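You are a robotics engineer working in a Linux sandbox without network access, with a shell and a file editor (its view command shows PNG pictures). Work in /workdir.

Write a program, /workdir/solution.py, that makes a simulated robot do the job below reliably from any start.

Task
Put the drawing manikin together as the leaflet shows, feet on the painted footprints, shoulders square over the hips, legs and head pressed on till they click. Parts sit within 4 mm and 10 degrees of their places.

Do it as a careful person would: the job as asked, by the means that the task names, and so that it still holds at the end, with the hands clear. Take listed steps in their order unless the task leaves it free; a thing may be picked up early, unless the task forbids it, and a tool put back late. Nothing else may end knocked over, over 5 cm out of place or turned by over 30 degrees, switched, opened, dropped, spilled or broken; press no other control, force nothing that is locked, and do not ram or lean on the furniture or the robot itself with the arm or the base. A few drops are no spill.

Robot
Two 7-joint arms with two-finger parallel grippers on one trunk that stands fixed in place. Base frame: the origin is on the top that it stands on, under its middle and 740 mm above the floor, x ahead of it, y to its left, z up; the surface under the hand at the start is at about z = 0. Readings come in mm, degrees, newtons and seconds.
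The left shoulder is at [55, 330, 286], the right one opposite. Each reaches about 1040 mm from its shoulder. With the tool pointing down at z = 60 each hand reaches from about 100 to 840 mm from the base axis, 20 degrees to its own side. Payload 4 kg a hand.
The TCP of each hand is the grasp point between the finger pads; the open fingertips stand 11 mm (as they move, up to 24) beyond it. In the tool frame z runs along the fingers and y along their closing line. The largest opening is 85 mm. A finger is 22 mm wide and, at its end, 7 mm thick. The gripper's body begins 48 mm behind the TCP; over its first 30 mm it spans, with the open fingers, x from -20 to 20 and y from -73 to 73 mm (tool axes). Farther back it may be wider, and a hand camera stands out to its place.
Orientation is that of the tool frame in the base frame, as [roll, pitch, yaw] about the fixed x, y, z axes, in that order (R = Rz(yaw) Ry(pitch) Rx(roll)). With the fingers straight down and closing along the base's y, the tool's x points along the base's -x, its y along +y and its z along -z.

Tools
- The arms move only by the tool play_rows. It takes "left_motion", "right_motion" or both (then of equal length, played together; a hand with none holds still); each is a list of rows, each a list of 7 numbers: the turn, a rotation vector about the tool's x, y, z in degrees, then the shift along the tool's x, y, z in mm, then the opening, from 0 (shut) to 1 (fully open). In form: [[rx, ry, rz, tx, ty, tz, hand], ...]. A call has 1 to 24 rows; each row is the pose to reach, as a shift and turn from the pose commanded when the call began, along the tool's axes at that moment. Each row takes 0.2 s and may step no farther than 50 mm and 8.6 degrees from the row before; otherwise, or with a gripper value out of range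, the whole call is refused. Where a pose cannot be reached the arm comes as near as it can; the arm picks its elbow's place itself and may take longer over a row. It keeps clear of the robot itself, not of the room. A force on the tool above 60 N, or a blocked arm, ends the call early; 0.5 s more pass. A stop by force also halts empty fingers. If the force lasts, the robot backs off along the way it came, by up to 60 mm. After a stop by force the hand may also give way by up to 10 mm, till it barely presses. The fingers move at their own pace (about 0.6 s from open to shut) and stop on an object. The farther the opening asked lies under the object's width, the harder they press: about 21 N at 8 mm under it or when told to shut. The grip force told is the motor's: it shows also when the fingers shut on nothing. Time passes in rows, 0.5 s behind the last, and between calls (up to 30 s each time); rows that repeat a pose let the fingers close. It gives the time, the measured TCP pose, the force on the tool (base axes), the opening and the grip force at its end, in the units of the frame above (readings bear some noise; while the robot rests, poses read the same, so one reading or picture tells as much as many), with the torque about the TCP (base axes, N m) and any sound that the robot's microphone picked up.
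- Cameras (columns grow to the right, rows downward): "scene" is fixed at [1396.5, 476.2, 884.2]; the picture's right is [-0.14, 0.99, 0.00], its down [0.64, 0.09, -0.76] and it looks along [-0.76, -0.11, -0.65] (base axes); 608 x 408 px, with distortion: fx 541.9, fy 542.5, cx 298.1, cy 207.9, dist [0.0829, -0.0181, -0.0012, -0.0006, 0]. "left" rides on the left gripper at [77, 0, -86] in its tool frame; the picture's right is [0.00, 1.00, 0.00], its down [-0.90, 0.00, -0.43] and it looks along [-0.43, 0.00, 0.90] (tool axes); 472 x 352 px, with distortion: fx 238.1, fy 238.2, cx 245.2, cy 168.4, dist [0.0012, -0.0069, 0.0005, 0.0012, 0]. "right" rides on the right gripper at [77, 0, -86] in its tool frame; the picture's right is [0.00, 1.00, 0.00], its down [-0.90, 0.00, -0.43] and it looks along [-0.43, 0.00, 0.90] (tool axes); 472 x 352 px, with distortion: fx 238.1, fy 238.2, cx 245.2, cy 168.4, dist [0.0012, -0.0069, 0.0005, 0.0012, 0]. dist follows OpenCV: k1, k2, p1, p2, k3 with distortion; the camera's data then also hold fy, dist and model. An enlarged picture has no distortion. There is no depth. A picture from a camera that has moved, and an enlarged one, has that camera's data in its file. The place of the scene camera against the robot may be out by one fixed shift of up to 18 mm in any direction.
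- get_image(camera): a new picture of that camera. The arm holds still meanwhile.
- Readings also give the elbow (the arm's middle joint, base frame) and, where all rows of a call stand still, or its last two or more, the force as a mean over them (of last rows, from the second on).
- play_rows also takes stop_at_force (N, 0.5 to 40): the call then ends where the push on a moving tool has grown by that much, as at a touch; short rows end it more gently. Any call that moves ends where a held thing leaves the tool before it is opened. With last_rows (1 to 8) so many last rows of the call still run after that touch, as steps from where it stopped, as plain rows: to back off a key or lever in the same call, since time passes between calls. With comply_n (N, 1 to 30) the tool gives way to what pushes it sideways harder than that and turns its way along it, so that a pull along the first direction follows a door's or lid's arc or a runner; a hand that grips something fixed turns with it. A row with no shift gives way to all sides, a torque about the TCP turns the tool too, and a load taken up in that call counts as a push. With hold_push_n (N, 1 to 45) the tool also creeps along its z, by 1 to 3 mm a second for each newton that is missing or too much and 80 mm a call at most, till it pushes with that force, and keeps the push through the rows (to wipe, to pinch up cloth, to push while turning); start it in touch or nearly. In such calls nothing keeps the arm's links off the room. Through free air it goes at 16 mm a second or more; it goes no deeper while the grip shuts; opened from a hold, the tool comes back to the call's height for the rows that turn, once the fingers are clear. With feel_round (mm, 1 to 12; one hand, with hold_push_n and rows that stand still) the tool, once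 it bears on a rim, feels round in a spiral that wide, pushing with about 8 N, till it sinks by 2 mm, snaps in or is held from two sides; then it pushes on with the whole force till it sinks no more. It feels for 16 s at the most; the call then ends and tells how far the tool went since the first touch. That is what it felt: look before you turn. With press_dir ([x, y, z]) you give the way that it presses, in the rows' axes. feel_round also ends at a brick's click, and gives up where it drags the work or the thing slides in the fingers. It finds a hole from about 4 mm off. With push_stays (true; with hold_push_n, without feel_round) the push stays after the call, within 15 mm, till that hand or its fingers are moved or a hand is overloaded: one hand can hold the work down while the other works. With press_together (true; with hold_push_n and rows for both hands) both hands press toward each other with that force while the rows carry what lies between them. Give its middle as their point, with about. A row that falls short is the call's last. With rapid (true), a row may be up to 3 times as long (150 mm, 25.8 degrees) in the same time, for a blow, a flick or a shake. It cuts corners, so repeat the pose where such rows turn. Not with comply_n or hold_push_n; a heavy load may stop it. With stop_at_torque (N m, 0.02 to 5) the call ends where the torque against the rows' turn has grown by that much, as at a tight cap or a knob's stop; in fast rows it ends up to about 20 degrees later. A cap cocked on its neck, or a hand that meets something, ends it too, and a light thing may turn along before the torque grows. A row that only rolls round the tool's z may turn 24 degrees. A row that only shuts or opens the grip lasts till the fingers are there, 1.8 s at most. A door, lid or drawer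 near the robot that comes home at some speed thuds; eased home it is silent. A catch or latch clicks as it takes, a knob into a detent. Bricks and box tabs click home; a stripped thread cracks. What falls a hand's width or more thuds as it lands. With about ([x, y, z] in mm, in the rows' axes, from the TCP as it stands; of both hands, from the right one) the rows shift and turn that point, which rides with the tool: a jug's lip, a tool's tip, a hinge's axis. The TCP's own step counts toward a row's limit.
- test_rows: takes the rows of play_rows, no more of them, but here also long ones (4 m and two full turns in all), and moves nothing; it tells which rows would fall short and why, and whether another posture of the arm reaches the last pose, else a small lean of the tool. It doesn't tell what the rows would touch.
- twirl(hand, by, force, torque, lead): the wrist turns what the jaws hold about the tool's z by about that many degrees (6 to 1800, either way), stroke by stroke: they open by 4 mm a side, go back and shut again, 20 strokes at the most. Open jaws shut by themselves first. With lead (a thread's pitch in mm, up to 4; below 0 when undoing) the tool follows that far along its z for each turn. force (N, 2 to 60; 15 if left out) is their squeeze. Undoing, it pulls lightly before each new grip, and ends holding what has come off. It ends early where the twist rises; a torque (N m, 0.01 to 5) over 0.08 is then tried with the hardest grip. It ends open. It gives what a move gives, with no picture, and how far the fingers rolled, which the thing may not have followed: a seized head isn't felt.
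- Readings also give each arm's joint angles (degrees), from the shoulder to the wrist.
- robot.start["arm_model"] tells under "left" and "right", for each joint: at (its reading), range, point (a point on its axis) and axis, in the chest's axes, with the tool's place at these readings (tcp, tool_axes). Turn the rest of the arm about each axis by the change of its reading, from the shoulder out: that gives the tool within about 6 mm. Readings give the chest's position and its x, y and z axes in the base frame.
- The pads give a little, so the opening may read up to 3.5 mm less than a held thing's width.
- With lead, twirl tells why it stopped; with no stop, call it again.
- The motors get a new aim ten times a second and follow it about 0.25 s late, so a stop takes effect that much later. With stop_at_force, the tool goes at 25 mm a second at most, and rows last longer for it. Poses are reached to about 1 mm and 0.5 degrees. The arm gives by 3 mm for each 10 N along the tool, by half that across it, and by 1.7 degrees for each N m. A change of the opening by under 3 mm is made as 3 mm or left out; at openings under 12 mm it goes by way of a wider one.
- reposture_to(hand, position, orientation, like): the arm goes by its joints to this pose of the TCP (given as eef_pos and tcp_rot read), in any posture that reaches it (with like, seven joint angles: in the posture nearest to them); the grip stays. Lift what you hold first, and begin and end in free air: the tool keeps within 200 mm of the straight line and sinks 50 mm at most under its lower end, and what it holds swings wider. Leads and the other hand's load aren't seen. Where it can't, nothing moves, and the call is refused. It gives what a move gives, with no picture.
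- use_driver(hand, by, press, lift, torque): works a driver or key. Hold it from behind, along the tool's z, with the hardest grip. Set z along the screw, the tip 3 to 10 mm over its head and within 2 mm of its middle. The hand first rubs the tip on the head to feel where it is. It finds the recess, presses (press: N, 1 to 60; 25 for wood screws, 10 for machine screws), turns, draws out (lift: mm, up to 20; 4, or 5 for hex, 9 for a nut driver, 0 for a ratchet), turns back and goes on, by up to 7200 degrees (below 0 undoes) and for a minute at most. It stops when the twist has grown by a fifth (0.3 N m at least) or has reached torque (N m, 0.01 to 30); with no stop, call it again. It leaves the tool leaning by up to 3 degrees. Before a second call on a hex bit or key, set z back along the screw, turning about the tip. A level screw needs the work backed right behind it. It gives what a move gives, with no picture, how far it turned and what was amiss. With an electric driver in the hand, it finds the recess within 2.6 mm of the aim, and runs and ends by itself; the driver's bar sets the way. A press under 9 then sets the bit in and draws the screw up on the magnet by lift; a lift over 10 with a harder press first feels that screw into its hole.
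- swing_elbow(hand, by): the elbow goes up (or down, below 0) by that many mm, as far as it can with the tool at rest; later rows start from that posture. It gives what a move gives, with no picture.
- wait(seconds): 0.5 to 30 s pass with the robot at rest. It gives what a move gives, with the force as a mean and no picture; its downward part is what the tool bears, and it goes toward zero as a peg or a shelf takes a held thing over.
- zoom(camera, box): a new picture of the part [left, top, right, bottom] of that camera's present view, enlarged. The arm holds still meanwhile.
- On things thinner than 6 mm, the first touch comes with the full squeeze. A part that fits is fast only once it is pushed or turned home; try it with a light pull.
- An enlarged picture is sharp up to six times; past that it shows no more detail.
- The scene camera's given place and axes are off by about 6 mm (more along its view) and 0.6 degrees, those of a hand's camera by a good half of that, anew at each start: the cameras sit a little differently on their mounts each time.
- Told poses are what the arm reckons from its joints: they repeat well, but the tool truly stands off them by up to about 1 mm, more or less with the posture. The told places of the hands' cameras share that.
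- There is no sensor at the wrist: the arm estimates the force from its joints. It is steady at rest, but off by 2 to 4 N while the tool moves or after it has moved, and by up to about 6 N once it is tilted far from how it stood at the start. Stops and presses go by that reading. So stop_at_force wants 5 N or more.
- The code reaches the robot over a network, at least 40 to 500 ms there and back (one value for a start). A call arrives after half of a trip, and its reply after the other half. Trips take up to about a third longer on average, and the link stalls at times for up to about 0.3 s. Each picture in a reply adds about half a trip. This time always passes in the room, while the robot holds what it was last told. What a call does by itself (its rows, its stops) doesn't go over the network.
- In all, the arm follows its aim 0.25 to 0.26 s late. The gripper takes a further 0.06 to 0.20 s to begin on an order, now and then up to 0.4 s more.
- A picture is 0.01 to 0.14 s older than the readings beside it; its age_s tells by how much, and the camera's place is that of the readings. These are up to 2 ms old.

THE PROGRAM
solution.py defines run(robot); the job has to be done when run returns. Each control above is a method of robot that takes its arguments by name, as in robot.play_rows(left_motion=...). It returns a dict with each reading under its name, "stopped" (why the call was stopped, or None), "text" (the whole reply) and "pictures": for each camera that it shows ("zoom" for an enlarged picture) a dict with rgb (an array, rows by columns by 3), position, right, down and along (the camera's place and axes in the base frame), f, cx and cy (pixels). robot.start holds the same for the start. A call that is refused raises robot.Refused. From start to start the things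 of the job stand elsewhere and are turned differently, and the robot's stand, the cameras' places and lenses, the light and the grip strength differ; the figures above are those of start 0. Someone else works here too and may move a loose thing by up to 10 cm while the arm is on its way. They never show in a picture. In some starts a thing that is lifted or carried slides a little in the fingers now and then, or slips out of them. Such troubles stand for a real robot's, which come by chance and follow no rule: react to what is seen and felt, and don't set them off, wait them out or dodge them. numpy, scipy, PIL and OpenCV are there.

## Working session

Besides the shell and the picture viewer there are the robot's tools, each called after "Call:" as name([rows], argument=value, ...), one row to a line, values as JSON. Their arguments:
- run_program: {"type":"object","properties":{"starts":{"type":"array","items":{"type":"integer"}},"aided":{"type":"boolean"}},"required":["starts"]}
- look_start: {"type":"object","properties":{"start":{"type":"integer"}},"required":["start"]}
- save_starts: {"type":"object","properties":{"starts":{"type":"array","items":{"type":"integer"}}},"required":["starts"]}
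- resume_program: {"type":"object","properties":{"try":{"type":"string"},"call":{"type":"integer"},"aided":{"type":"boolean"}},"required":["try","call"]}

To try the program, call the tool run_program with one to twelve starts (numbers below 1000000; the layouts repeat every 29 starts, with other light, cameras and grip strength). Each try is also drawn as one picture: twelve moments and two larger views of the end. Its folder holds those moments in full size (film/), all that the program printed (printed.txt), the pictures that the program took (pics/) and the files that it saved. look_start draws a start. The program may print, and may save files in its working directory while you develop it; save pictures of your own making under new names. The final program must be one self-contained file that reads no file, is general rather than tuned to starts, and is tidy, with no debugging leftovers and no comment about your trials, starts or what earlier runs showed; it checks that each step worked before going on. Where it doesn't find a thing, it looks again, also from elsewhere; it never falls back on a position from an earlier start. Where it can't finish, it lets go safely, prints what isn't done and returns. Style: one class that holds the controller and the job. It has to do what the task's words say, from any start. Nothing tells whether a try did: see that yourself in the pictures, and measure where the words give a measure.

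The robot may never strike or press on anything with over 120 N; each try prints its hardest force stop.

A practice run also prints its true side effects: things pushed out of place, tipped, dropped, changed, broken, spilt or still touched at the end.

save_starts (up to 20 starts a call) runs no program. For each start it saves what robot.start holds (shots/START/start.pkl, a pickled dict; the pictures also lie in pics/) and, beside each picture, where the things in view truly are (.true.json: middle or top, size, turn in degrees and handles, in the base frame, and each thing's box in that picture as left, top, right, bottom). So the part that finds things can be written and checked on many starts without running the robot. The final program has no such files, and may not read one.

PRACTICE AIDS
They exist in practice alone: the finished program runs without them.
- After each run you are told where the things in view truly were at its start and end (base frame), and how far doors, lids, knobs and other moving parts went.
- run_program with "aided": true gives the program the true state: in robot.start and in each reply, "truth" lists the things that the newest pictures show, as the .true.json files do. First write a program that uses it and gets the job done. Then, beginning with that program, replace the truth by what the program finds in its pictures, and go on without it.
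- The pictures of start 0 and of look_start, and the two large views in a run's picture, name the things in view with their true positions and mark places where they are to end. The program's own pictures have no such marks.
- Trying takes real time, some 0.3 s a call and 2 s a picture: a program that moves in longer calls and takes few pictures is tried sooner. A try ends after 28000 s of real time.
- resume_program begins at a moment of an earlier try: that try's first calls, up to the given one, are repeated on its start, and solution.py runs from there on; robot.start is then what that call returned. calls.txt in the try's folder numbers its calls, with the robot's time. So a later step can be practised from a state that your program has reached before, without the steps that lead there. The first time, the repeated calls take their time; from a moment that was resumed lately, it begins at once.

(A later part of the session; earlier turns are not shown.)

```bash
cd /workdir; cat src/10_head.py src/15_shapes.py
```

```text
"""Puts the drawing manikin together. Lengths are in mm, angles in degrees unless noted."""
from types import SimpleNamespace

import cv2
import numpy as np
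from scipy.sparse.csgraph import dijkstra
from scipy.spatial import ConvexHull
from scipy.spatial.distance import cdist
from scipy.spatial.transform import Rotation

HANDS = ("left", "right")
UP = np.array([0.0, 0.0, 1.0])
MAX_OPENING = 85.0


# ---------------------------------------------------------------- poses

def unit(v):
    v = np.asarray(v, float)
    return v / np.maximum(np.linalg.norm(v, axis=-1, keepdims=True), 1e-9)


def pose(position=(0, 0, 0), axes=None):
    """A 4x4 pose."""
    result = np.eye(4)
    result[:3, 3] = position
    if axes is not None:
        result[:3, :3] = axes
    return result


def turn(axis, degrees):
    """A 4x4 turn about 'x', 'y' or 'z'."""
    i, j = {"x": (1, 2), "y": (2, 0), "z": (0, 1)}[axis]
    c, s = np.cos(np.radians(degrees)), np.sin(np.radians(degrees))
    result = np.eye(4)
    result[i, i], result[i, j], result[j, i], result[j, j] = c, -s, s, c
    return result


def shift(x=0.0, y=0.0, z=0.0):
    return pose((x, y, z))


def inverse(a):
    return pose(-a[:3, :3].T @ a[:3, 3], a[:3, :3].T)


def apply(a, points):
    return np.asarray(points, float) @ a[:3, :3].T + a[:3, 3]


def heading(a):
    return float(np.degrees(np.arctan2(a[1, 0], a[0, 0])))


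def angle_between(u, v):
    return float(np.degrees(np.arccos(np.clip(unit(u) @ unit(v), -1, 1))))


def wrap(degrees, period=360.0):
    return (degrees + period / 2) % period - period / 2


def apart(a, b):
    """Distance and angle between two poses."""
    cosine = (np.sum(a[:3, :3] * b[:3, :3]) - 1) / 2
    return np.linalg.norm(a[:3, 3] - b[:3, 3]), np.degrees(np.arccos(np.clip(cosine, -1, 1)))


def between(a, b, long_way=False, step=45.0, step_angle=8.0):
    """Poses from a (left out) to b; long_way rolls the tool the other way round."""
    x, y, z, w = Rotation.from_matrix(a[:3, :3].T @ b[:3, :3]).as_quat()
    roll = wrap(2 * np.degrees(np.arctan2(z, w)))
    lean = Rotation.from_matrix(b[:3, :3] @ turn("z", -roll)[:3, :3] @ a[:3, :3].T).as_rotvec()
    if long_way:
        roll -= np.copysign(360, roll)
    way = b[:3, 3] - a[:3, 3]
    turning = np.hypot(roll, np.degrees(np.linalg.norm(lean)))
    count = int(max(np.linalg.norm(way) / step, turning / step_angle)) + 1
    return [pose(a[:3, 3] + way * s, Rotation.from_rotvec(lean * s).as_matrix() @ a[:3, :3]) @ turn("z", roll * s)
            for s in np.arange(1, count + 1) / count]


def block(place, half, corner=0.0):
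    """An obstacle: a box about a pose, with its four edges along z rounded."""
    return SimpleNamespace(place=place, half=np.array(half, float) - (corner, corner, 0), corner=corner)


def rod(a, b, radius):
    a, b = np.asarray(a, float), np.asarray(b, float)
    axes = Rotation.align_vectors([b - a], [UP])[0].as_matrix()
    return block(pose((a + b) / 2, axes), (radius, radius, np.linalg.norm(b - a) / 2), radius)


def gaps(points, radii, blocks, far=60.0):
    """For each set of spheres (n, k, 3), its gap to each obstacle (n, blocks), capped at far."""
    result = np.full((len(points), len(blocks)), far)
    if not len(points):
        return result
    middles = points.mean(0)
    spread = np.linalg.norm(points - middles, axis=2).max(0) + radii
    for i, b in enumerate(blocks):
        near = box_distance(middles, b) - spread < far
        if near.any():
            result[:, i] = np.minimum((box_distance(points[:, near], b) - radii[near]).min(1), far)
    return result


def box_distance(points, b):
    out = np.abs((points - b.place[:3, 3]) @ b.place[:3, :3]) - b.half
    return corner_distance(corner_distance(out[..., 0], out[..., 1]) - b.corner, out[..., 2])


def corner_distance(a, b):
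    return np.hypot(np.maximum(a, 0), np.maximum(b, 0)) + np.minimum(np.maximum(a, b), 0)


def carry(poses, points):
    """Points (k, 3) as each of some poses (n, 4, 4) places them: (n, k, 3)."""
    return points @ poses[:, :3, :3].transpose(0, 2, 1) + poses[:, None, :3, 3]


# ---------------------------------------------------------------- the robot's build

CAMERA_MOUNT = pose((77, 0, -86), np.array([[0, 1, 0], [-0.9026, 0, -0.4305], [-0.4305, 0, 0.9026]]).T)
UPPER_ARM, FOREARM, WRIST_TO_TCP = 420.8, 314.4, 309.5


def fingertip(opening):
    """How far the fingertips stand beyond the TCP."""
    return np.sqrt(57.15 ** 2 - (opening / 2 - 5.6) ** 2) - 32.75


def hand_spheres(opening):
    """Spheres (x, y, z, radius) in the tool frame that cover the gripper, its camera and the wrist."""
    tip, side = fingertip(opening), opening / 2
    spheres = [(0, 0, -z, 43) for z in (90, 120, 150, 185, 220, 255)]
    spheres += [(55, 0, -112, 14), (84, 0, -97, 24), (-43, 0, -90, 23), (-43, 0, -110, 23)]
    for s in (-1, 1):
        spheres += [(x, s * (side + 3.6), tip - z, 3.6) for x in (-7.4, 7.4) for z in (5, 11, 18, 26, 34)]
        spheres += [(x, s * (side + 3.6), tip - 3.6, 3.6) for x in (-6, 0, 6)]
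        spheres += [(0, s * (side + 7.5), tip - z, 7.5) for z in (13, 22, 31)]
        spheres += [(x, s * (side + 15), tip - 47, 12) for x in (-8, 8)]
        spheres += [(0, s * (side + 65) / 2, (tip - 112) / 2, 19), (0, s * 54, -70, 21), (0, s * 18, -67, 22),
                    (62, s * 26, -156, 28)]
    return np.array(spheres, float)


def euler_zyz(axes, flipped):
    """Angles of the turns about z, y and z that give each of these matrices."""
    first = np.arctan2(axes[:, 1, 2], axes[:, 0, 2]) + flipped * np.pi
    second = np.arccos(np.clip(axes[:, 2, 2], -1, 1)) * (1 - 2 * flipped)
    third = np.arctan2(axes[:, 2, 1], -axes[:, 2, 0]) + flipped * np.pi
    return wrap(np.degrees(np.stack([first, second, third], 1)))


def read_arm(model, chest):
    """The arm's joint axes and tool pose with all joints at zero, in the base frame."""
    moved, points, axes = chest, [], []
    for point, axis, reading in zip(model["point"], unit(model["axis"]), model["at"]):
        points.append(apply(moved, point))
        axes.append(moved[:3, :3] @ axis)
        back = Rotation.from_rotvec(-axis * np.radians(reading)).as_matrix()
        moved = moved @ pose(point - back @ point, back)
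    axes = np.array(axes)
    cross = np.array([np.cross(np.eye(3), axis) for axis in axes])
    tool = moved @ pose(model["tcp"], Rotation.from_matrix(np.array(model["tool_axes"]).T).as_matrix())
    return SimpleNamespace(points=np.array(points), axes=axes, cross=cross, tool=tool,
                           signs=np.sign(axes.sum(1)), limits=np.array(model["range"], float),
                           shoulder=np.array([*points[0][:2], points[1][2]]))


def forward(arm, joints):
    """Joint points (n, 7, 3), joint axes (n, 7, 3) and tool poses (n, 4, 4) for joint angles (n, 7)."""
    count, radians = len(joints), np.radians(joints)
    turned, moved = np.tile(np.eye(3), (count, 1, 1)), np.zeros((count, 3))
    points, axes = np.empty((count, 7, 3)), np.empty((count, 7, 3))
    for i in range(7):
        points[:, i], axes[:, i] = turned @ arm.points[i] + moved, turned @ arm.axes[i]
        a = radians[:, i, None, None]
        turned = turned @ (np.eye(3) + np.sin(a) * arm.cross[i] + (1 - np.cos(a)) * (arm.cross[i] @ arm.cross[i]))
        moved = points[:, i] - turned @ arm.points[i]
    tools = np.tile(np.eye(4), (count, 1, 1))
    tools[:, :3, :3], tools[:, :3, 3] = turned @ arm.tool[:3, :3], turned @ arm.tool[:3, 3] + moved
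    return points, axes, tools


def approach(arm, joints, goal, rounds=3):
    """Least joint motion toward a tool pose, as the arm itself does it; also tells the miss."""
    for i in range(rounds + 1):
        points, axes, tools = forward(arm, joints)
        spin = Rotation.from_matrix(goal[:3, :3] @ tools[:, :3, :3].transpose(0, 2, 1)).as_rotvec()
        miss = np.hstack([goal[:3, 3] - tools[:, :3, 3], 300 * spin])
        if i == rounds:
            return joints, np.linalg.norm(miss, axis=1)
        jacobian = np.concatenate([np.cross(axes, tools[:, None, :3, 3] - points), 300 * axes], 2)
        square = jacobian.transpose(0, 2, 1) @ jacobian + 25 * np.eye(6)
        joints = joints + np.degrees(jacobian @ np.linalg.solve(square, miss[..., None]))[..., 0]


def postures(arm, goal):
    """Joint angles that reach a tool pose, for a range of elbow places."""
    way = goal[:3, 3] - WRIST_TO_TCP * goal[:3, 2] - arm.shoulder
    reach = np.linalg.norm(way)
    if not 250 < reach < UPPER_ARM + FOREARM - 6:
        return np.empty((0, 7))
    along = way / reach
    above = unit(UP - along * along[2])
    swivel = np.radians(np.arange(-75, 76, 12.5))[:, None]
    foot = (UPPER_ARM ** 2 - FOREARM ** 2 + reach ** 2) / (2 * reach)
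    outward = np.cos(swivel) * above + np.sin(swivel) * np.cross(along, above)
    elbow = foot * along + np.sqrt(UPPER_ARM ** 2 - foot ** 2) * outward
    upper, lower = unit(elbow), unit(way - elbow)
    hinge = unit(np.cross(upper, lower))
    upper_axes, lower_axes = (np.stack([np.cross(hinge, z), hinge, z], 2) for z in (upper, lower))
    bend = np.degrees(np.arccos((upper * lower).sum(1)))[:, None]
    wrist = lower_axes.transpose(0, 2, 1) @ goal[:3, :3] @ arm.tool[:3, :3].T
    joints = np.vstack([np.hstack([euler_zyz(upper_axes, i), bend, euler_zyz(wrist, j)])
                        for i in (0, 1) for j in (0, 1)]) * arm.signs
    joints = joints[limit_room(arm, joints) > 0]
    if len(joints):
        joints, miss = approach(arm, joints, goal)
        joints = joints[miss < 1.5]
    return joints


def hanging_postures(arm, count, rng):
    """Random postures with the tool pointing straight down."""
    joints = np.zeros((count, 7))
    joints[:, :4] = rng.uniform((-170, -55, -150, 60), (170, 55, 150, 140), (count, 4))
    joints[::2, 1] = rng.uniform(-32, -20, len(joints[::2]))
    joints[:, 6] = rng.uniform(-150, 150, count)
    _, axes, tools = forward(arm, joints)
    hinge, along = axes[:, 3] * arm.signs[3], tools[:, :3, 2]
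    joints[:, 4] = np.degrees(np.arctan2(-hinge[:, 2], -np.cross(hinge, along)[:, 2])) * arm.signs[4]
    joints[:, 5] = np.degrees(np.arccos(-along[:, 2])) * arm.signs[5]
    return joints[limit_room(arm, joints) > 5]


def limit_room(arm, joints):
    """How far the nearest joint is from its end."""
    return np.minimum(joints - arm.limits[:, 0], arm.limits[:, 1] - joints).min(-1)


def link_spheres(points, axes):
    """Centres and radii of spheres along upper arm and forearm and round the rims of the elbow's drum."""
    shoulder, elbow, wrist, hinge = points[:, 1], points[:, 3], points[:, 5], axes[:, 3]
    centres = [shoulder + (elbow - shoulder) * s for s in (0.45, 0.6, 0.75, 0.88, 1.0)]
    centres += [elbow + (wrist - elbow) * s for s in (0.2, 0.4, 0.6, 0.8, 1.0)]
    radii = [48, 50, 55, 58, 48, 55, 50, 46, 50, 60]
    along = axes[:, 2]
    across = np.cross(hinge, along)
    centres += [elbow + s * hinge + 32 * (np.cos(a) * along + np.sin(a) * across)
                for s in (-51, 51) for a in np.arange(8) * np.pi / 4]
    return np.stack(centres, 1), np.array(radii + [16.0] * 16)


# ---------------------------------------------------------------- shapes

AROUND = np.radians(np.arange(5.625, 360, 11.25))
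CIRCLE = np.column_stack([np.cos(AROUND), np.sin(AROUND)])


def oval(z, a, b=None, power=2.0, at=(0, 0)):
    """A level circle, or a squarish oval with half axes a and b."""
    flat = np.sign(CIRCLE) * np.abs(CIRCLE) ** (2 / power) * (a, b or a) * 1.003 + at
    return np.column_stack([flat, np.full(len(flat), z)])


def rectangle(z, a, b, corner=0.0, at=(0, 0)):
    """A level rectangle with half sides a and b and rounded corners."""
    flat = np.sign(CIRCLE) * (a - corner, b - corner) + CIRCLE * corner + at
    flat = flat if corner else flat[::8]
    return np.column_stack([flat, np.full(len(flat), z)])


def solid(tone, *rings):
    """A convex piece spanned by rings of points. Its tone is 'light', 'dark', 'steel' or 'black'."""
    points = np.vstack(rings)
    hull = ConvexHull(points)
    return SimpleNamespace(tone=tone, points=points[hull.vertices], faces=points[hull.simplices],
                           planes=np.unique(hull.equations.round(4), axis=0))


def turned(tone, *profile, at=(0, 0)):
    """A convex piece turned about z, from pairs of height and radius."""
    return solid(tone, *(oval(z, radius, at=at) for z, radius in profile))


def peg(base, top, at=(0, 0)):
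    return turned("steel", (base, 3), (top - 1, 3), (top, 2), at=at)


def mark(tone, ring, lift=0.05):
    """A line on a level face; lift leads from it up, or down, to the open air."""
    return SimpleNamespace(tone=tone, points=ring, lift=np.array([0, 0, lift]))


def form(pieces, marks=()):
    """A body made of convex pieces, with the marks that show on its faces."""
    pieces = list(pieces)
    return SimpleNamespace(pieces=pieces, marks=list(marks), points=np.vstack([p.points for p in pieces]))


def body_blocks(body, place):
    """Obstacles that cover a body."""
    blocks = []
    for piece in body.pieces:
        low, high = piece.points.min(0), piece.points.max(0)
        half, middle = (high - low) / 2, (high + low) / 2
        cut = half[0] + half[1] - np.abs(piece.points - middle)[:, :2].sum(1).max()
        blocks.append(block(place @ pose(middle), half, min(cut / 0.586, *half[:2])))
    return blocks


def body_spheres(body, place):
    """Spheres (x, y, z, radius) that fill a body."""
    spheres = []
    for piece in body.pieces:
        low, high = piece.points.min(0), piece.points.max(0)
        radius = max((high - low).min() / 2, 2.0)
        spans = np.maximum(high - low - 2 * radius, 0)
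        steps = [m + np.linspace(-s, s, int(np.ceil(s / radius - 0.1)) + 1) / 2 for m, s in zip((low + high) / 2, spans)]
        spheres += [(*centre, radius) for centre in apply(place, np.stack(np.meshgrid(*steps), -1).reshape(-1, 3))]
    return np.array(spheres)


def finger_pads(opening):
    """The pads and the fingers behind them, in the tool frame."""
    tip, pieces = fingertip(opening), []
    face = np.vstack([rectangle(0, 11, 19, 5.4, (0, tip - 19))[:16], [(-11, tip - 38, 0), (11, tip - 38, 0)]])
    for side in (-1, 1):
        inner = side * (opening / 2 + 0.3)
        pieces.append(solid("black", *(face[:, [0, 2, 1]] + (0, inner + side * y, 0) for y in (0, 6.8))))
        pieces.append(solid("black", *(rectangle(tip - z, 6.4, half, at=(0, inner + side * (6.8 + half)))
                                       for z, half in ((6, 2.6), (11, 3.6), (38, 3.6)))))
    return form(pieces)


def finger_links(opening):
    """Pieces that cover the palm and the links between it and the fingers."""
    tip, pieces = fingertip(opening), [solid("black", rectangle(-50, 21, 30), rectangle(-62, 26, 36))]
    for side in (-1, 1):
        inner = side * opening / 2
        pieces.append(solid("black", rectangle(tip - 38, 13.5, 5, at=(0, inner + side * 12)),
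                            rectangle(tip - 54, 19.5, 8, at=(0, inner + side * 12)),
                            rectangle(-62, 19.5, 9, at=(0, side * 18))))
        pieces.append(solid("black", rectangle(tip - 43, 13.5, 8, at=(0, inner + side * 15)),
                            rectangle(-64, 13.5, 10, at=(0, side * 63))))
    return form(pieces)


def lofted(power, *profile):
    """A piece of light wood with a squarish oval section, from triples of height and half axes."""
    return solid("light", *(oval(z, a, b, power) for z, a, b in profile))


def mirrored(height, *profile):
    return profile + tuple((height - z, radius) for z, radius in profile)


def bore(height):
    """The marks of a countersunk hole through a part."""
    return [mark("hole", oval(1.3, 3.3), -1.4), mark("hole", oval(height - 1.3, 3.3), 1.4)]


# Each shape's origin is where it is seated; z is up and a standing figure faces -y.
SHAPES = {
    "plinth": form(
        [turned("dark", (0, 62), (16, 62), (20, 57.8)), peg(20, 32, (-14, 0)), peg(20, 32, (14, 0))],
        [mark("white", rectangle(20, 10.8, 20.25, 6, (x, -12))) for x in (-14, 14)]),
    "rack": form([solid("dark", rectangle(0, 27.3, 12.7, 0.5), rectangle(125, 27.3, 12.7, 0.5))]),
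    "leg": form([
        solid("light", *(rectangle(z, 8.5 - d, 20 - d, 5.6 - d, (0, -11))
                         for z, d in ((0, 1), (1, 0), (7.4, 0), (9, 1.4)))),
        turned("dark", (9, 6.8), (12.8, 7.4), (17.9, 6)),
        turned("light", (17.9, 5.8), (40, 8), (51.6, 8.8), (64.2, 7.7)),
        turned("dark", (64.2, 5.8), (67.2, 7.8), (71.2, 7.8), (74.2, 5.8)),
        turned("light", (74.2, 8), (94.8, 10.3), (112.3, 11.2), (120.7, 10.3)),
        turned("dark", (120.7, 10), (125.4, 8.7), (128.7, 7.3)), peg(128.7, 139)]),
    "hips": form([lofted(2.7, (0, 25, 14.6), (4, 27, 16), (16, 25.9, 15.2), (29, 22, 13), (31.5, 20, 12)),
                  peg(31.5, 62)]),
    "ball": form([turned("dark", *mirrored(20, (0, 9.5), (3.4, 12.1), (6.7, 13.4), (9.8, 13.75)))],
                 bore(20)),
    "chest": form([lofted(2.65, (0, 15.4, 10.5), (2.5, 18.5, 12), (21.7, 25.2, 15.6), (35, 28, 16.9),
                          (48.5, 28.5, 16.8), (51.6, 26.5, 16)), peg(51.6, 73)],
                  [mark("hole", rectangle(50.3, 1.9, 4.3, at=(x, 0)), 1.4) for x in (-19.5, 19.5)]),
    "arm": form([
        turned("dark", (5.8, 4), (2, 7.6), (-1.5, 9.2), (-4.5, 9.5), (-8, 9.2), (-12, 7), at=(19, 0)),
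        turned("light", (-12, 7.6), (-26, 7.9), (-48.4, 5.9), at=(19, 0)),
        turned("dark", (-48.4, 4.3), (-50.7, 6), (-54.3, 6), (-56.6, 4.3), at=(19, 0)),
        turned("light", (-56.6, 6), (-67, 6.5), (-90.2, 4.2), at=(19, 0)),
        solid("light", *(oval(z, a, b, at=(19, 0)) for z, a, b in
                         ((-90.2, 2.5, 3.4), (-98.2, 4, 6.2), (-107.5, 3.6, 5.7), (-113, 2, 3)))),
        solid("steel", *(rectangle(z, 9.5, 3.6, at=(8, 0)) for z in (0, 3))),
        solid("steel", *(rectangle(z, 1.5, 3.6) for z in (-10, 0)))]),
    "neck": form([turned("dark", *mirrored(12, (0, 6.5), (1, 7.5)))], bore(12)),
    "head": form([turned("light", (0, 6.8), (4, 9.6), (11, 12.3), (19.5, 13.5), (23.5, 13.3), (28.5, 12.1),
                         (33.7, 8.9), (36.4, 4))]),
}
```

```bash
cd /workdir; cat src/20_vision.py src/30_motion.py
```

```text
# ---------------------------------------------------------------- pictures

# How warmth and brightness tend to drop across the outline of each tone.
EDGE_SIGNS = {"light": (1, 0), "dark": (1, 0), "steel": (-0.5, 0), "black": (0, -1), "white": (-1, 1),
              "hole": (0, -1), "crease": (0, 0)}


def tints(colours):
    """Log ratios of red to green and of green to blue."""
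    return -np.diff(np.log(colours + 4), axis=-1)


def read_view(picture, camera, grey=(0, 0)):
    """A picture with its camera's pose and a map from -1 to 1 of where it shows wood; grey is the board's tint."""
    rgb = picture["rgb"].astype(np.float32)
    smooth = cv2.GaussianBlur(rgb, (0, 0), 1.2)
    warmer = ((tints(smooth) - grey - (0.155, 0.245)) / 0.03).max(2)
    wood = np.clip(warmer, -1, 1) * np.clip((smooth.mean(2) - 10) / 25, 0, 1)
    return SimpleNamespace(image=cv2.GaussianBlur(rgb, (0, 0), 0.8), wood=wood.astype(np.float32), camera=camera,
                           f=picture["f"], centre=np.array([picture["cx"], picture["cy"]]),
                           size=np.array(rgb.shape[1::-1]), hiders=[])


def project(view, points):
    """Pixels and depths of points."""
    local = (points - view.camera[:3, 3]) @ view.camera[:3, :3]
    depth = np.maximum(local[..., 2], 1.0)
    return local[..., :2] / depth[..., None] * view.f + view.centre, depth


def in_frame(view, pixels, border=0.0):
    return ((pixels >= border) & (pixels <= view.size - 1 - border)).all(-1)


def sample(image, pixels):
    """Values of an image at a two-dimensional array of pixels."""
    return cv2.remap(image, pixels.astype(np.float32), None, cv2.INTER_LINEAR, borderMode=cv2.BORDER_REPLICATE)


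def hidden(view, points, body, place, grow):
    """Which points a body, grown by so much, hides from the camera."""
    back = inverse(place)
    eye, points = apply(back, view.camera[:3, 3]), apply(back, points)
    result, rays = np.zeros(len(points), bool), unit(points - eye)
    for piece in body.pieces:
        middle = piece.points.mean(0)
        reach = np.linalg.norm(piece.points - middle, axis=1).max() + abs(grow)
        open_ones = np.flatnonzero(~result & (np.linalg.norm(np.cross(rays, middle - eye), axis=1) < reach))
        slope = (points[open_ones] - eye) @ piece.planes[:, :3].T
        slope[np.abs(slope) < 1e-9] = 1e-9
        crossing = (grow - piece.planes[:, 3] - piece.planes[:, :3] @ eye) / slope
        enters = np.where(slope < 0, crossing, 0.0).max(1)
        result[open_ones] = enters < np.where(slope > 0, crossing, 1.0).min(1)
    return result


def in_sight(view, points):
    """Which points are in the picture and behind nothing else that is known."""
    pixels, depth = project(view, points)
    seen = in_frame(view, pixels, 3) & (depth > 20)
    for body, place, grow in view.hiders:
        seen[seen] = ~hidden(view, points[seen], body, place, grow)
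    return seen


def outline(view, body, place, spacing=1.0):
    """Points on the edges that a body shows, with their pixels, outward normals and piece or mark."""
    found, lifts = [], [np.zeros(3)] * len(body.pieces) + [place[:3, :3] @ m.lift for m in body.marks]
    for owner, item in enumerate(body.pieces + body.marks):
        loop = apply(place, item.points)
        pixels, depth = project(view, loop)
        order = cv2.convexHull(pixels.astype(np.float32), returnPoints=False)[:, 0]
        loop, pixels, depth = (a[np.r_[order, order[0]]] for a in (loop, pixels, depth))
        sides = np.diff(pixels, axis=0)
        run = np.r_[0, np.cumsum(np.linalg.norm(sides, axis=1) + 1e-6)]
        step = max(3.0, spacing * view.f / depth.mean(), run[-1] / 250)
        stops = np.arange(step / 2, run[-1], step)
        side = np.searchsorted(run, stops) - 1
        share = (stops - run[side]) / np.diff(run)[side]
        share = share * depth[side] / (share * depth[side] + (1 - share) * depth[side + 1])
        points = loop[side] + share[:, None] * (loop[side + 1] - loop[side])
        normals, plain = unit(sides[side])[:, ::-1] * (1, -1), np.ones(len(side), bool)
        if lifts[owner].any():
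            sunk = project(view, points + lifts[owner])[0] - project(view, points)[0]
            plain = (sunk * normals).sum(1) > -1.2 * view.f / depth.mean()
            plain &= unit(view.camera[:3, 3] - loop[0]) @ unit(lifts[owner]) > 0.3
        found.append(np.column_stack([points, normals, np.full(len(side), owner)])[plain])
    found = np.vstack(found)
    found = found[in_sight(view, found[:, :3])]
    found = found[~hidden(view, found[:, :3] + np.array(lifts)[found[:, 5].astype(int)], body, place, -0.15)]
    pixels, depth = project(view, found[:, :3])
    owners, signs = found[:, 5].astype(int), np.array([EDGE_SIGNS[item.tone] for item in body.pieces + body.marks])
    return SimpleNamespace(points=found[:, :3], pixels=pixels, normals=found[:, 3:5], owners=owners,
                           signs=signs[owners], scale=view.f / depth)


def find_edges(view, line, reach):
    """For outline points, how many mm outward the best edge within reach lies, and how far to trust it."""
    span = max(2.5, reach * np.median(line.scale))
    step = max(0.5, span / 14)
    offsets = np.arange(-np.ceil(span / step) - 2, np.ceil(span / step) + 3) * step
    across = line.pixels[:, None] + offsets[:, None] * line.normals[:, None]
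    sideways = line.normals[:, None, ::-1] * (1.5, -1.5)
    colours = sum(sample(view.image, across + s * sideways) for s in (-1, 0, 1)) / 3
    drop = colours[:, :-4] - colours[:, 4:] if step < 0.8 else colours[:, 1:-3] - colours[:, 3:-1]
    drop /= 25 + colours.mean((1, 2), keepdims=True)
    tint = tints(colours + 8)
    fading = tint[:, :-4] - tint[:, 4:]
    contrast = np.hypot(np.abs(drop).mean(2), 1.5 * np.linalg.norm(fading, axis=2))
    expected = line.signs[:, :1] * (fading @ (1, 0.5)) / 0.06 + line.signs[:, 1:] * drop.mean(2) / 0.15
    fitting = (1 + np.clip(expected, -0.85, 2))[:, 1:-1]
    offsets, inner = offsets[3:-3], contrast[:, 1:-1]
    peaks = (inner >= contrast[:, :-2]) & (inner >= contrast[:, 2:])
    merit = peaks * np.sqrt(inner) * fitting * np.exp(-0.5 * (offsets / span) ** 2)
    best, rows = merit.argmax(1), np.arange(len(merit))
    before, top, after = (contrast[rows, best + i] for i in range(3))
    fine = np.clip(0.5 * (after - before) / np.maximum(2 * top - before - after, 1e-6), -0.5, 0.5)
    misses = (offsets[best] + fine * step) / line.scale
    trust = peaks.any(1) * np.clip(top / 0.12 - 0.25, 0, 1) * np.minimum(fitting[rows, best] / 2, 1)
    return misses, trust * in_sight(view, line.points + misses[:, None] * line.normals @ view.camera[:3, :2].T)


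def edge_equations(view, body, place, reach):
    """Weighted outline points: how each one's edge moves as the point does, and how far it has to."""
    line = outline(view, body, place, max(1.0, reach / 2))
    if len(line.points) < 3:
        return np.empty((0, 3)), np.empty((0, 3)), np.empty(0)
    misses, trust = find_edges(view, line, reach)
    slant = ((line.pixels - view.centre) * line.normals).sum(1) / view.f
    pulls = np.column_stack([line.normals, -slant]) @ view.camera[:3, :3].T
    blur = np.hypot(0.12, 0.5 / line.scale)
    weights = np.sqrt(trust) / (1 + (misses / np.maximum(blur, reach / 3)) ** 2) / (3 * blur)
    return line.points, pulls * weights[:, None], misses * weights


def motion(numbers):
    """A pose from a shift and a rotation vector in radians."""
    return pose(numbers[:3], Rotation.from_rotvec(numbers[3:]).as_matrix())


def fit(views, body, guess, pivot, doubt, reaches=(4, 3, 2, 1.5, 1, 0.7, 0.5, 0.5), start=None):
    """The pose that lays a body's outline on the edges in the pictures.

    doubt tells how far (mm, degrees) the guess may be out along and about the axes of the pose pivot."""
    stiffness = 1 / (np.array(doubt, float) * ((1,) * 3 + (np.pi / 180,) * 3)) ** 2
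    place = guess if start is None else start
    for reach in reaches:
        moved = inverse(pivot) @ place @ inverse(guess) @ pivot
        numbers = np.r_[moved[:3, 3], Rotation.from_matrix(moved[:3, :3]).as_rotvec()]
        points, pulls, misses = map(np.concatenate, zip(*(edge_equations(v, body, place, reach) for v in views)))
        pulls = pulls @ pivot[:3, :3]
        rows = np.hstack([pulls, np.cross(apply(inverse(pivot), points) - moved[:3, 3], pulls)])
        step = np.linalg.solve(rows.T @ rows + np.diag(stiffness), rows.T @ misses - stiffness * numbers)
        moved = pose(moved[:3, 3] + step[:3], motion(step)[:3, :3] @ moved[:3, :3])
        place = pivot @ moved @ inverse(pivot) @ guess
    return place


def agreement(views, body, place):
    """The share of a body's visible outline that lies on edges, and that outline's length."""
    good = length = 0.0
    for view in views:
        line = outline(view, body, place)
        if len(line.points) > 2:
            misses, trust = find_edges(view, line, 1.2)
            each = np.maximum(1.0, 3 / line.scale)
            good += each @ ((trust > 0.15) & (np.abs(misses) < np.hypot(0.45, 0.9 / line.scale)))
            length += each.sum()
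    return good / max(length, 1.0), length

class ManikinBuilder:
    """The controller and the job."""

    def __init__(self, robot):
        self.robot = robot
        self.readings = dict(robot.start)
        chest = pose(robot.start["chest position"], np.array(robot.start["chest axes"]).T)
        self.arms = {hand: read_arm(robot.start["arm_model"][hand], chest) for hand in HANDS}
        self.opening = {hand: min(robot.start[hand + "_grip_width"], MAX_OPENING) for hand in HANDS}
        self.load = {hand: None for hand in HANDS}
        self.setup()

    # ------------------------------------------------------------ readings

    def call(self, name, **arguments):
        reply = getattr(self.robot, name)(**arguments)
        self.readings.update(reply)
        return reply

    def tool(self, hand):
        axes = Rotation.from_euler("xyz", self.readings[hand + "_tcp_rot"], degrees=True).as_matrix()
        return pose(self.readings[hand + "_eef_pos"], axes)

    def joints(self, hand):
        return np.array(self.readings[hand + "_joint angles"], float)

    def width(self, hand):
        return float(self.readings[hand + "_grip_width"])

    def force(self, hand):
        return np.array(self.readings[hand + "_contact_force"], float)

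    # ------------------------------------------------------------ clearance

    def robot_blocks(self, hand):
        """The trunk, both arms' pedestals and the other arm."""
        other = HANDS[1 - HANDS.index(hand)]
        points, _, tools = forward(self.arms[other], self.joints(other)[None])
        blocks = [rod((0, 0, 0), (0, 0, 70), 62), rod((0, 0, 0), (0, 0, 900), 35)]
        blocks += [rod(arm.shoulder * (1, 1, 0), arm.shoulder, 55) for arm in self.arms.values()]
        blocks += [rod(points[0, 1], points[0, 3], 65), rod(points[0, 3], points[0, 5], 65),
                   rod(points[0, 5], apply(tools[0], (0, 0, -100)), 60),
                   block(tools[0] @ shift(20, 0, -100), (75, 50, 105), 22)]
        return blocks

    def room(self, hand, joints, blocks, spheres):
        """For each posture, its gap to each obstacle and, last, how far its joints are from their ends."""
        arm = self.arms[hand]
        points, _, tools = forward(arm, joints)
        on_hand = spheres[:, :3] @ tools[:, :3, :3].transpose(0, 2, 1) + tools[:, None, :3, 3]
        on_links, radii = link_spheres(points)
        found = gaps(np.concatenate([on_hand, on_links], 1), np.r_[spheres[:, 3], radii], blocks)
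        return np.column_stack([found, np.minimum(6 * (limit_room(arm, joints) - 1), 60)])

    def path_room(self, hand, joints, path, blocks, spheres):
        """The room (steps, n, obstacles) along a path of rows from each posture, and the postures at its end."""
        traced, reached = [joints], [np.ones(len(joints), bool)]
        for goal in path:
            joints, miss = approach(self.arms[hand], joints, goal, 2)
            traced.append(joints)
            reached.append(reached[-1] & (miss < 2.5))
        room = self.room(hand, np.vstack(traced), blocks, spheres).reshape(len(traced), len(joints), -1)
        room[~np.array(reached)] = -1e3
        return room, joints

    # ------------------------------------------------------------ motion

    def play(self, hand, path, opening=None, **options):
        """Plays tool poses as rows. Returns the last reply."""
        if opening is not None:
            self.opening[hand] = opening
        grip = float(np.clip(self.opening[hand] / MAX_OPENING, 0, 1))
        start = self.tool(hand)
        size = int(np.ceil(len(path) / np.ceil(len(path) / 21)))
        for first in range(0, len(path), size):
            steps = [inverse(start) @ goal for goal in path[first:first + size]]
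            rows = [[*Rotation.from_matrix(s[:3, :3]).as_rotvec(degrees=True).tolist(), *s[:3, 3].tolist(), grip]
                    for s in steps]
            reply = self.call("play_rows", **{hand + "_motion": rows}, **options)
            start = start @ steps[-1]
            if reply["stopped"] or apart(self.tool(hand), start)[0] > 15:
                break
        return reply

    def line(self, hand, goal, step=45.0, opening=None, **options):
        return self.play(hand, between(self.tool(hand), goal, step=step), opening, **options)

    def set_grip(self, hand, opening):
        return self.play(hand, [self.tool(hand)], opening)

    def lifted(self, hand, tool, height):
        """The tool pose raised to a height and drawn to where the arm reaches it."""
        result = tool.copy()
        result[2, 3] = max(tool[2, 3], height)
        way = result[:3, 3] - WRIST_TO_TCP * result[:3, 2] - self.arms[hand].shoulder
        out = np.linalg.norm(way[:2])
        farthest = np.sqrt(max(690.0 ** 2 - way[2] ** 2, 1.0))
        if height > tool[2, 3] and out > farthest:
            result[:2, 3] -= way[:2] * (1 - farthest / out)
        return result

    @staticmethod
    def roomy(room, tight_start=True, tight_end=True):
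        """Whether paths keep a margin, which may dwindle only toward an end that is tight anyway."""
        wanted, ramp = np.full(room.shape, 12.0), 1.5 * np.arange(len(room))[:, None, None]
        if tight_start:
            wanted = np.minimum(wanted, room[0] - 1 + ramp)
        if tight_end:
            wanted = np.minimum(wanted, np.maximum(room[-1], 2.0) - 1 + ramp[::-1])
        return (room >= wanted).all((0, 2))

    def can_sweep(self, hand, a, b, blocks, spheres):
        """Whether the joints can turn evenly from one posture to another, the tool near its straight line."""
        sweep = np.linspace(a, b, int(np.abs(b - a).max() / 4) + 3)
        places = forward(self.arms[hand], sweep)[2][:, :3, 3]
        straight = np.linspace(places[0], places[-1], len(places))
        return (np.linalg.norm(places - straight, axis=1).max() < 150
                and places[:, 2].min() > straight[:, 2].min() - 30
                and self.roomy(self.room(hand, sweep, blocks, spheres)[:, None], tight_end=False)[0])

    def find_detour(self, hand, start, goals, blocks, spheres):
        """Postures that lead from one to any of some others, by way of a roadmap of random ones."""
        nodes = hanging_postures(self.arms[hand], 9000, np.random.default_rng(1))
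        nodes = nodes[self.room(hand, nodes, blocks, spheres).min(1) >= 16][:900]
        nodes = np.vstack([start, goals, nodes])
        weighted = nodes * (1, 2, 0.7, 1, 0.4, 0.5, 0.25)
        lengths = cdist(weighted, weighted)
        cost = np.where(lengths < np.sort(lengths, 1)[:, [min(30, len(nodes) - 1)]], lengths + 15, 0)
        cost, sound = np.maximum(cost, cost.T), set()
        for _ in range(150):
            total, before = dijkstra(cost, indices=0, return_predecessors=True)
            route = [1 + int(np.argmin(total[1:len(goals) + 1]))]
            if not np.isfinite(total[route[0]]):
                return None
            while route[0]:
                route.insert(0, before[route[0]])
            for i, j in set(zip(route, route[1:])) - sound:
                if self.can_sweep(hand, nodes[i], nodes[j], blocks, spheres):
                    sound.add((i, j))
                else:
                    cost[i, j] = cost[j, i] = 0
            if sound.issuperset(zip(route, route[1:])):
                return self.straighten(hand, nodes[route], blocks, spheres)
        return None

    def straighten(self, hand, route, blocks, spheres):
        """A route of postures without needless stops or wrist turns; its start is left out."""
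        even = route.copy()
        even[:, 6] = np.linspace(route[0, 6], route[-1, 6], len(route))
        if all(self.can_sweep(hand, a, b, blocks, spheres) for a, b in zip(even, even[1:])):
            route = even
        kept = [0]
        while kept[-1] < len(route) - 1:
            kept.append(next(j for j in range(len(route) - 1, kept[-1], -1) if j == kept[-1] + 1
                             or self.can_sweep(hand, route[kept[-1]], route[j], blocks, spheres)))
        return list(route[kept[1:]])

    def plan_travel(self, hand, goal, then, blocks, spheres, detours):
        """A way to a pose, as rows, postures and rows again, that leaves the arm fit for what follows.

        then(joints) tells for each posture at the goal whether the next moves can be made from it."""
        start, now = self.tool(hand), self.joints(hand)[None]
        ends = postures(self.arms[hand], goal)
        if not len(ends) or not then(ends).any() or self.room(hand, ends, blocks, spheres).min(1).max() < 1:
            return None
        heights = [h for h in (0, 120, 200, 280, 360, 440) if h == 0 or h > min(start[2, 3], goal[2, 3])]
        tops = [(self.lifted(hand, start, h), self.lifted(hand, goal, h)) for h in heights]
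        for long_way in (False, True):
            for a, b in tops:
                path = between(start, a, step=30) + between(a, b, long_way) + between(b, goal, step=30)
                room, end = self.path_room(hand, now, path, blocks, spheres)
                if self.roomy(room)[0] and then(end)[0]:
                    return path, [], []
        open_ways = []
        for a, b in tops:
            rise, sink = between(start, a, step=30), between(b, goal, step=30)
            room, top = self.path_room(hand, now, rise, blocks, spheres)
            options = postures(self.arms[hand], b)
            if not self.roomy(room)[0] or room[-1, 0, :-1].min() < 6 or not len(options):
                continue
            room, end = self.path_room(hand, options, sink, blocks, spheres)
            fit = self.roomy(room, tight_start=False)
            if fit.any():
                fit[fit] = then(end[fit])
            options = options[fit]
            cost = np.abs(options - top).max(1) - 2 * room[0, fit].min(1) + np.abs(options[:, 4])
            for option in options[np.argsort(cost)]:
                if self.can_sweep(hand, top[0], option, blocks, spheres):
                    return rise, [option], sink
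            if len(options):
                open_ways.append((abs(b[2, 3] - 300), rise, top, options, sink))
        for _, rise, top, options, sink in sorted(open_ways, key=lambda way: way[0])[:2 * detours]:
            route = self.find_detour(hand, top, options, blocks, spheres)
            if route:
                return rise, route, sink
        return None

    def travel(self, hand, goal, then=None, opening=None, detours=True):
        """Takes the tool to a pose round everything known. Tells whether it got there."""
        then = then or (lambda joints: np.ones(len(joints), bool))
        for _ in range(4):
            spheres = self.moving_spheres(hand, opening)
            way = self.plan_travel(hand, goal, then, self.obstacles(hand), spheres, detours)
            if way is None:
                return False
            first, route, last = way
            if (self.follow(hand, first, opening) and all(self.reposture(hand, joints) for joints in route)
                    and self.follow(hand, last, opening)):
                return True
        return False

    def follow(self, hand, path, opening):
        """Plays a path, if it moves at all. Tells whether the tool is at its end."""
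        path = [p for p, q in zip(path, [self.tool(hand)] + path) if max(apart(p, q)) > 0.5]
        if not path and opening not in (None, self.opening[hand]):
            path = [self.tool(hand)]
        if not path:
            return True
        reply = self.play(hand, path, opening)
        distance, angle = apart(self.tool(hand), path[-1])
        return not reply["stopped"] and distance < 4 and angle < 2

    def reposture(self, hand, joints):
        """Turns the joints to a posture. Tells whether they got there."""
        goal = forward(self.arms[hand], joints[None])[2][0]
        orientation = Rotation.from_matrix(goal[:3, :3]).as_euler("xyz", degrees=True)
        try:
            reply = self.call("reposture_to", hand=hand, position=goal[:3, 3].tolist(),
                              orientation=orientation.tolist(), like=joints.tolist())
        except self.robot.Refused:
            return False
        return not reply["stopped"] and np.abs(self.joints(hand) - joints).max() < 5

    def moving_spheres(self, hand, opening=None):
        """Spheres that cover the hand, as it is and as it is to open, and what it holds."""
        spheres = [hand_spheres(self.width(hand))]
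        if opening is not None:
            spheres.append(hand_spheres(opening))
        if self.load[hand] is not None:
            spheres.append(self.load[hand].spheres)
        return np.vstack(spheres)
```

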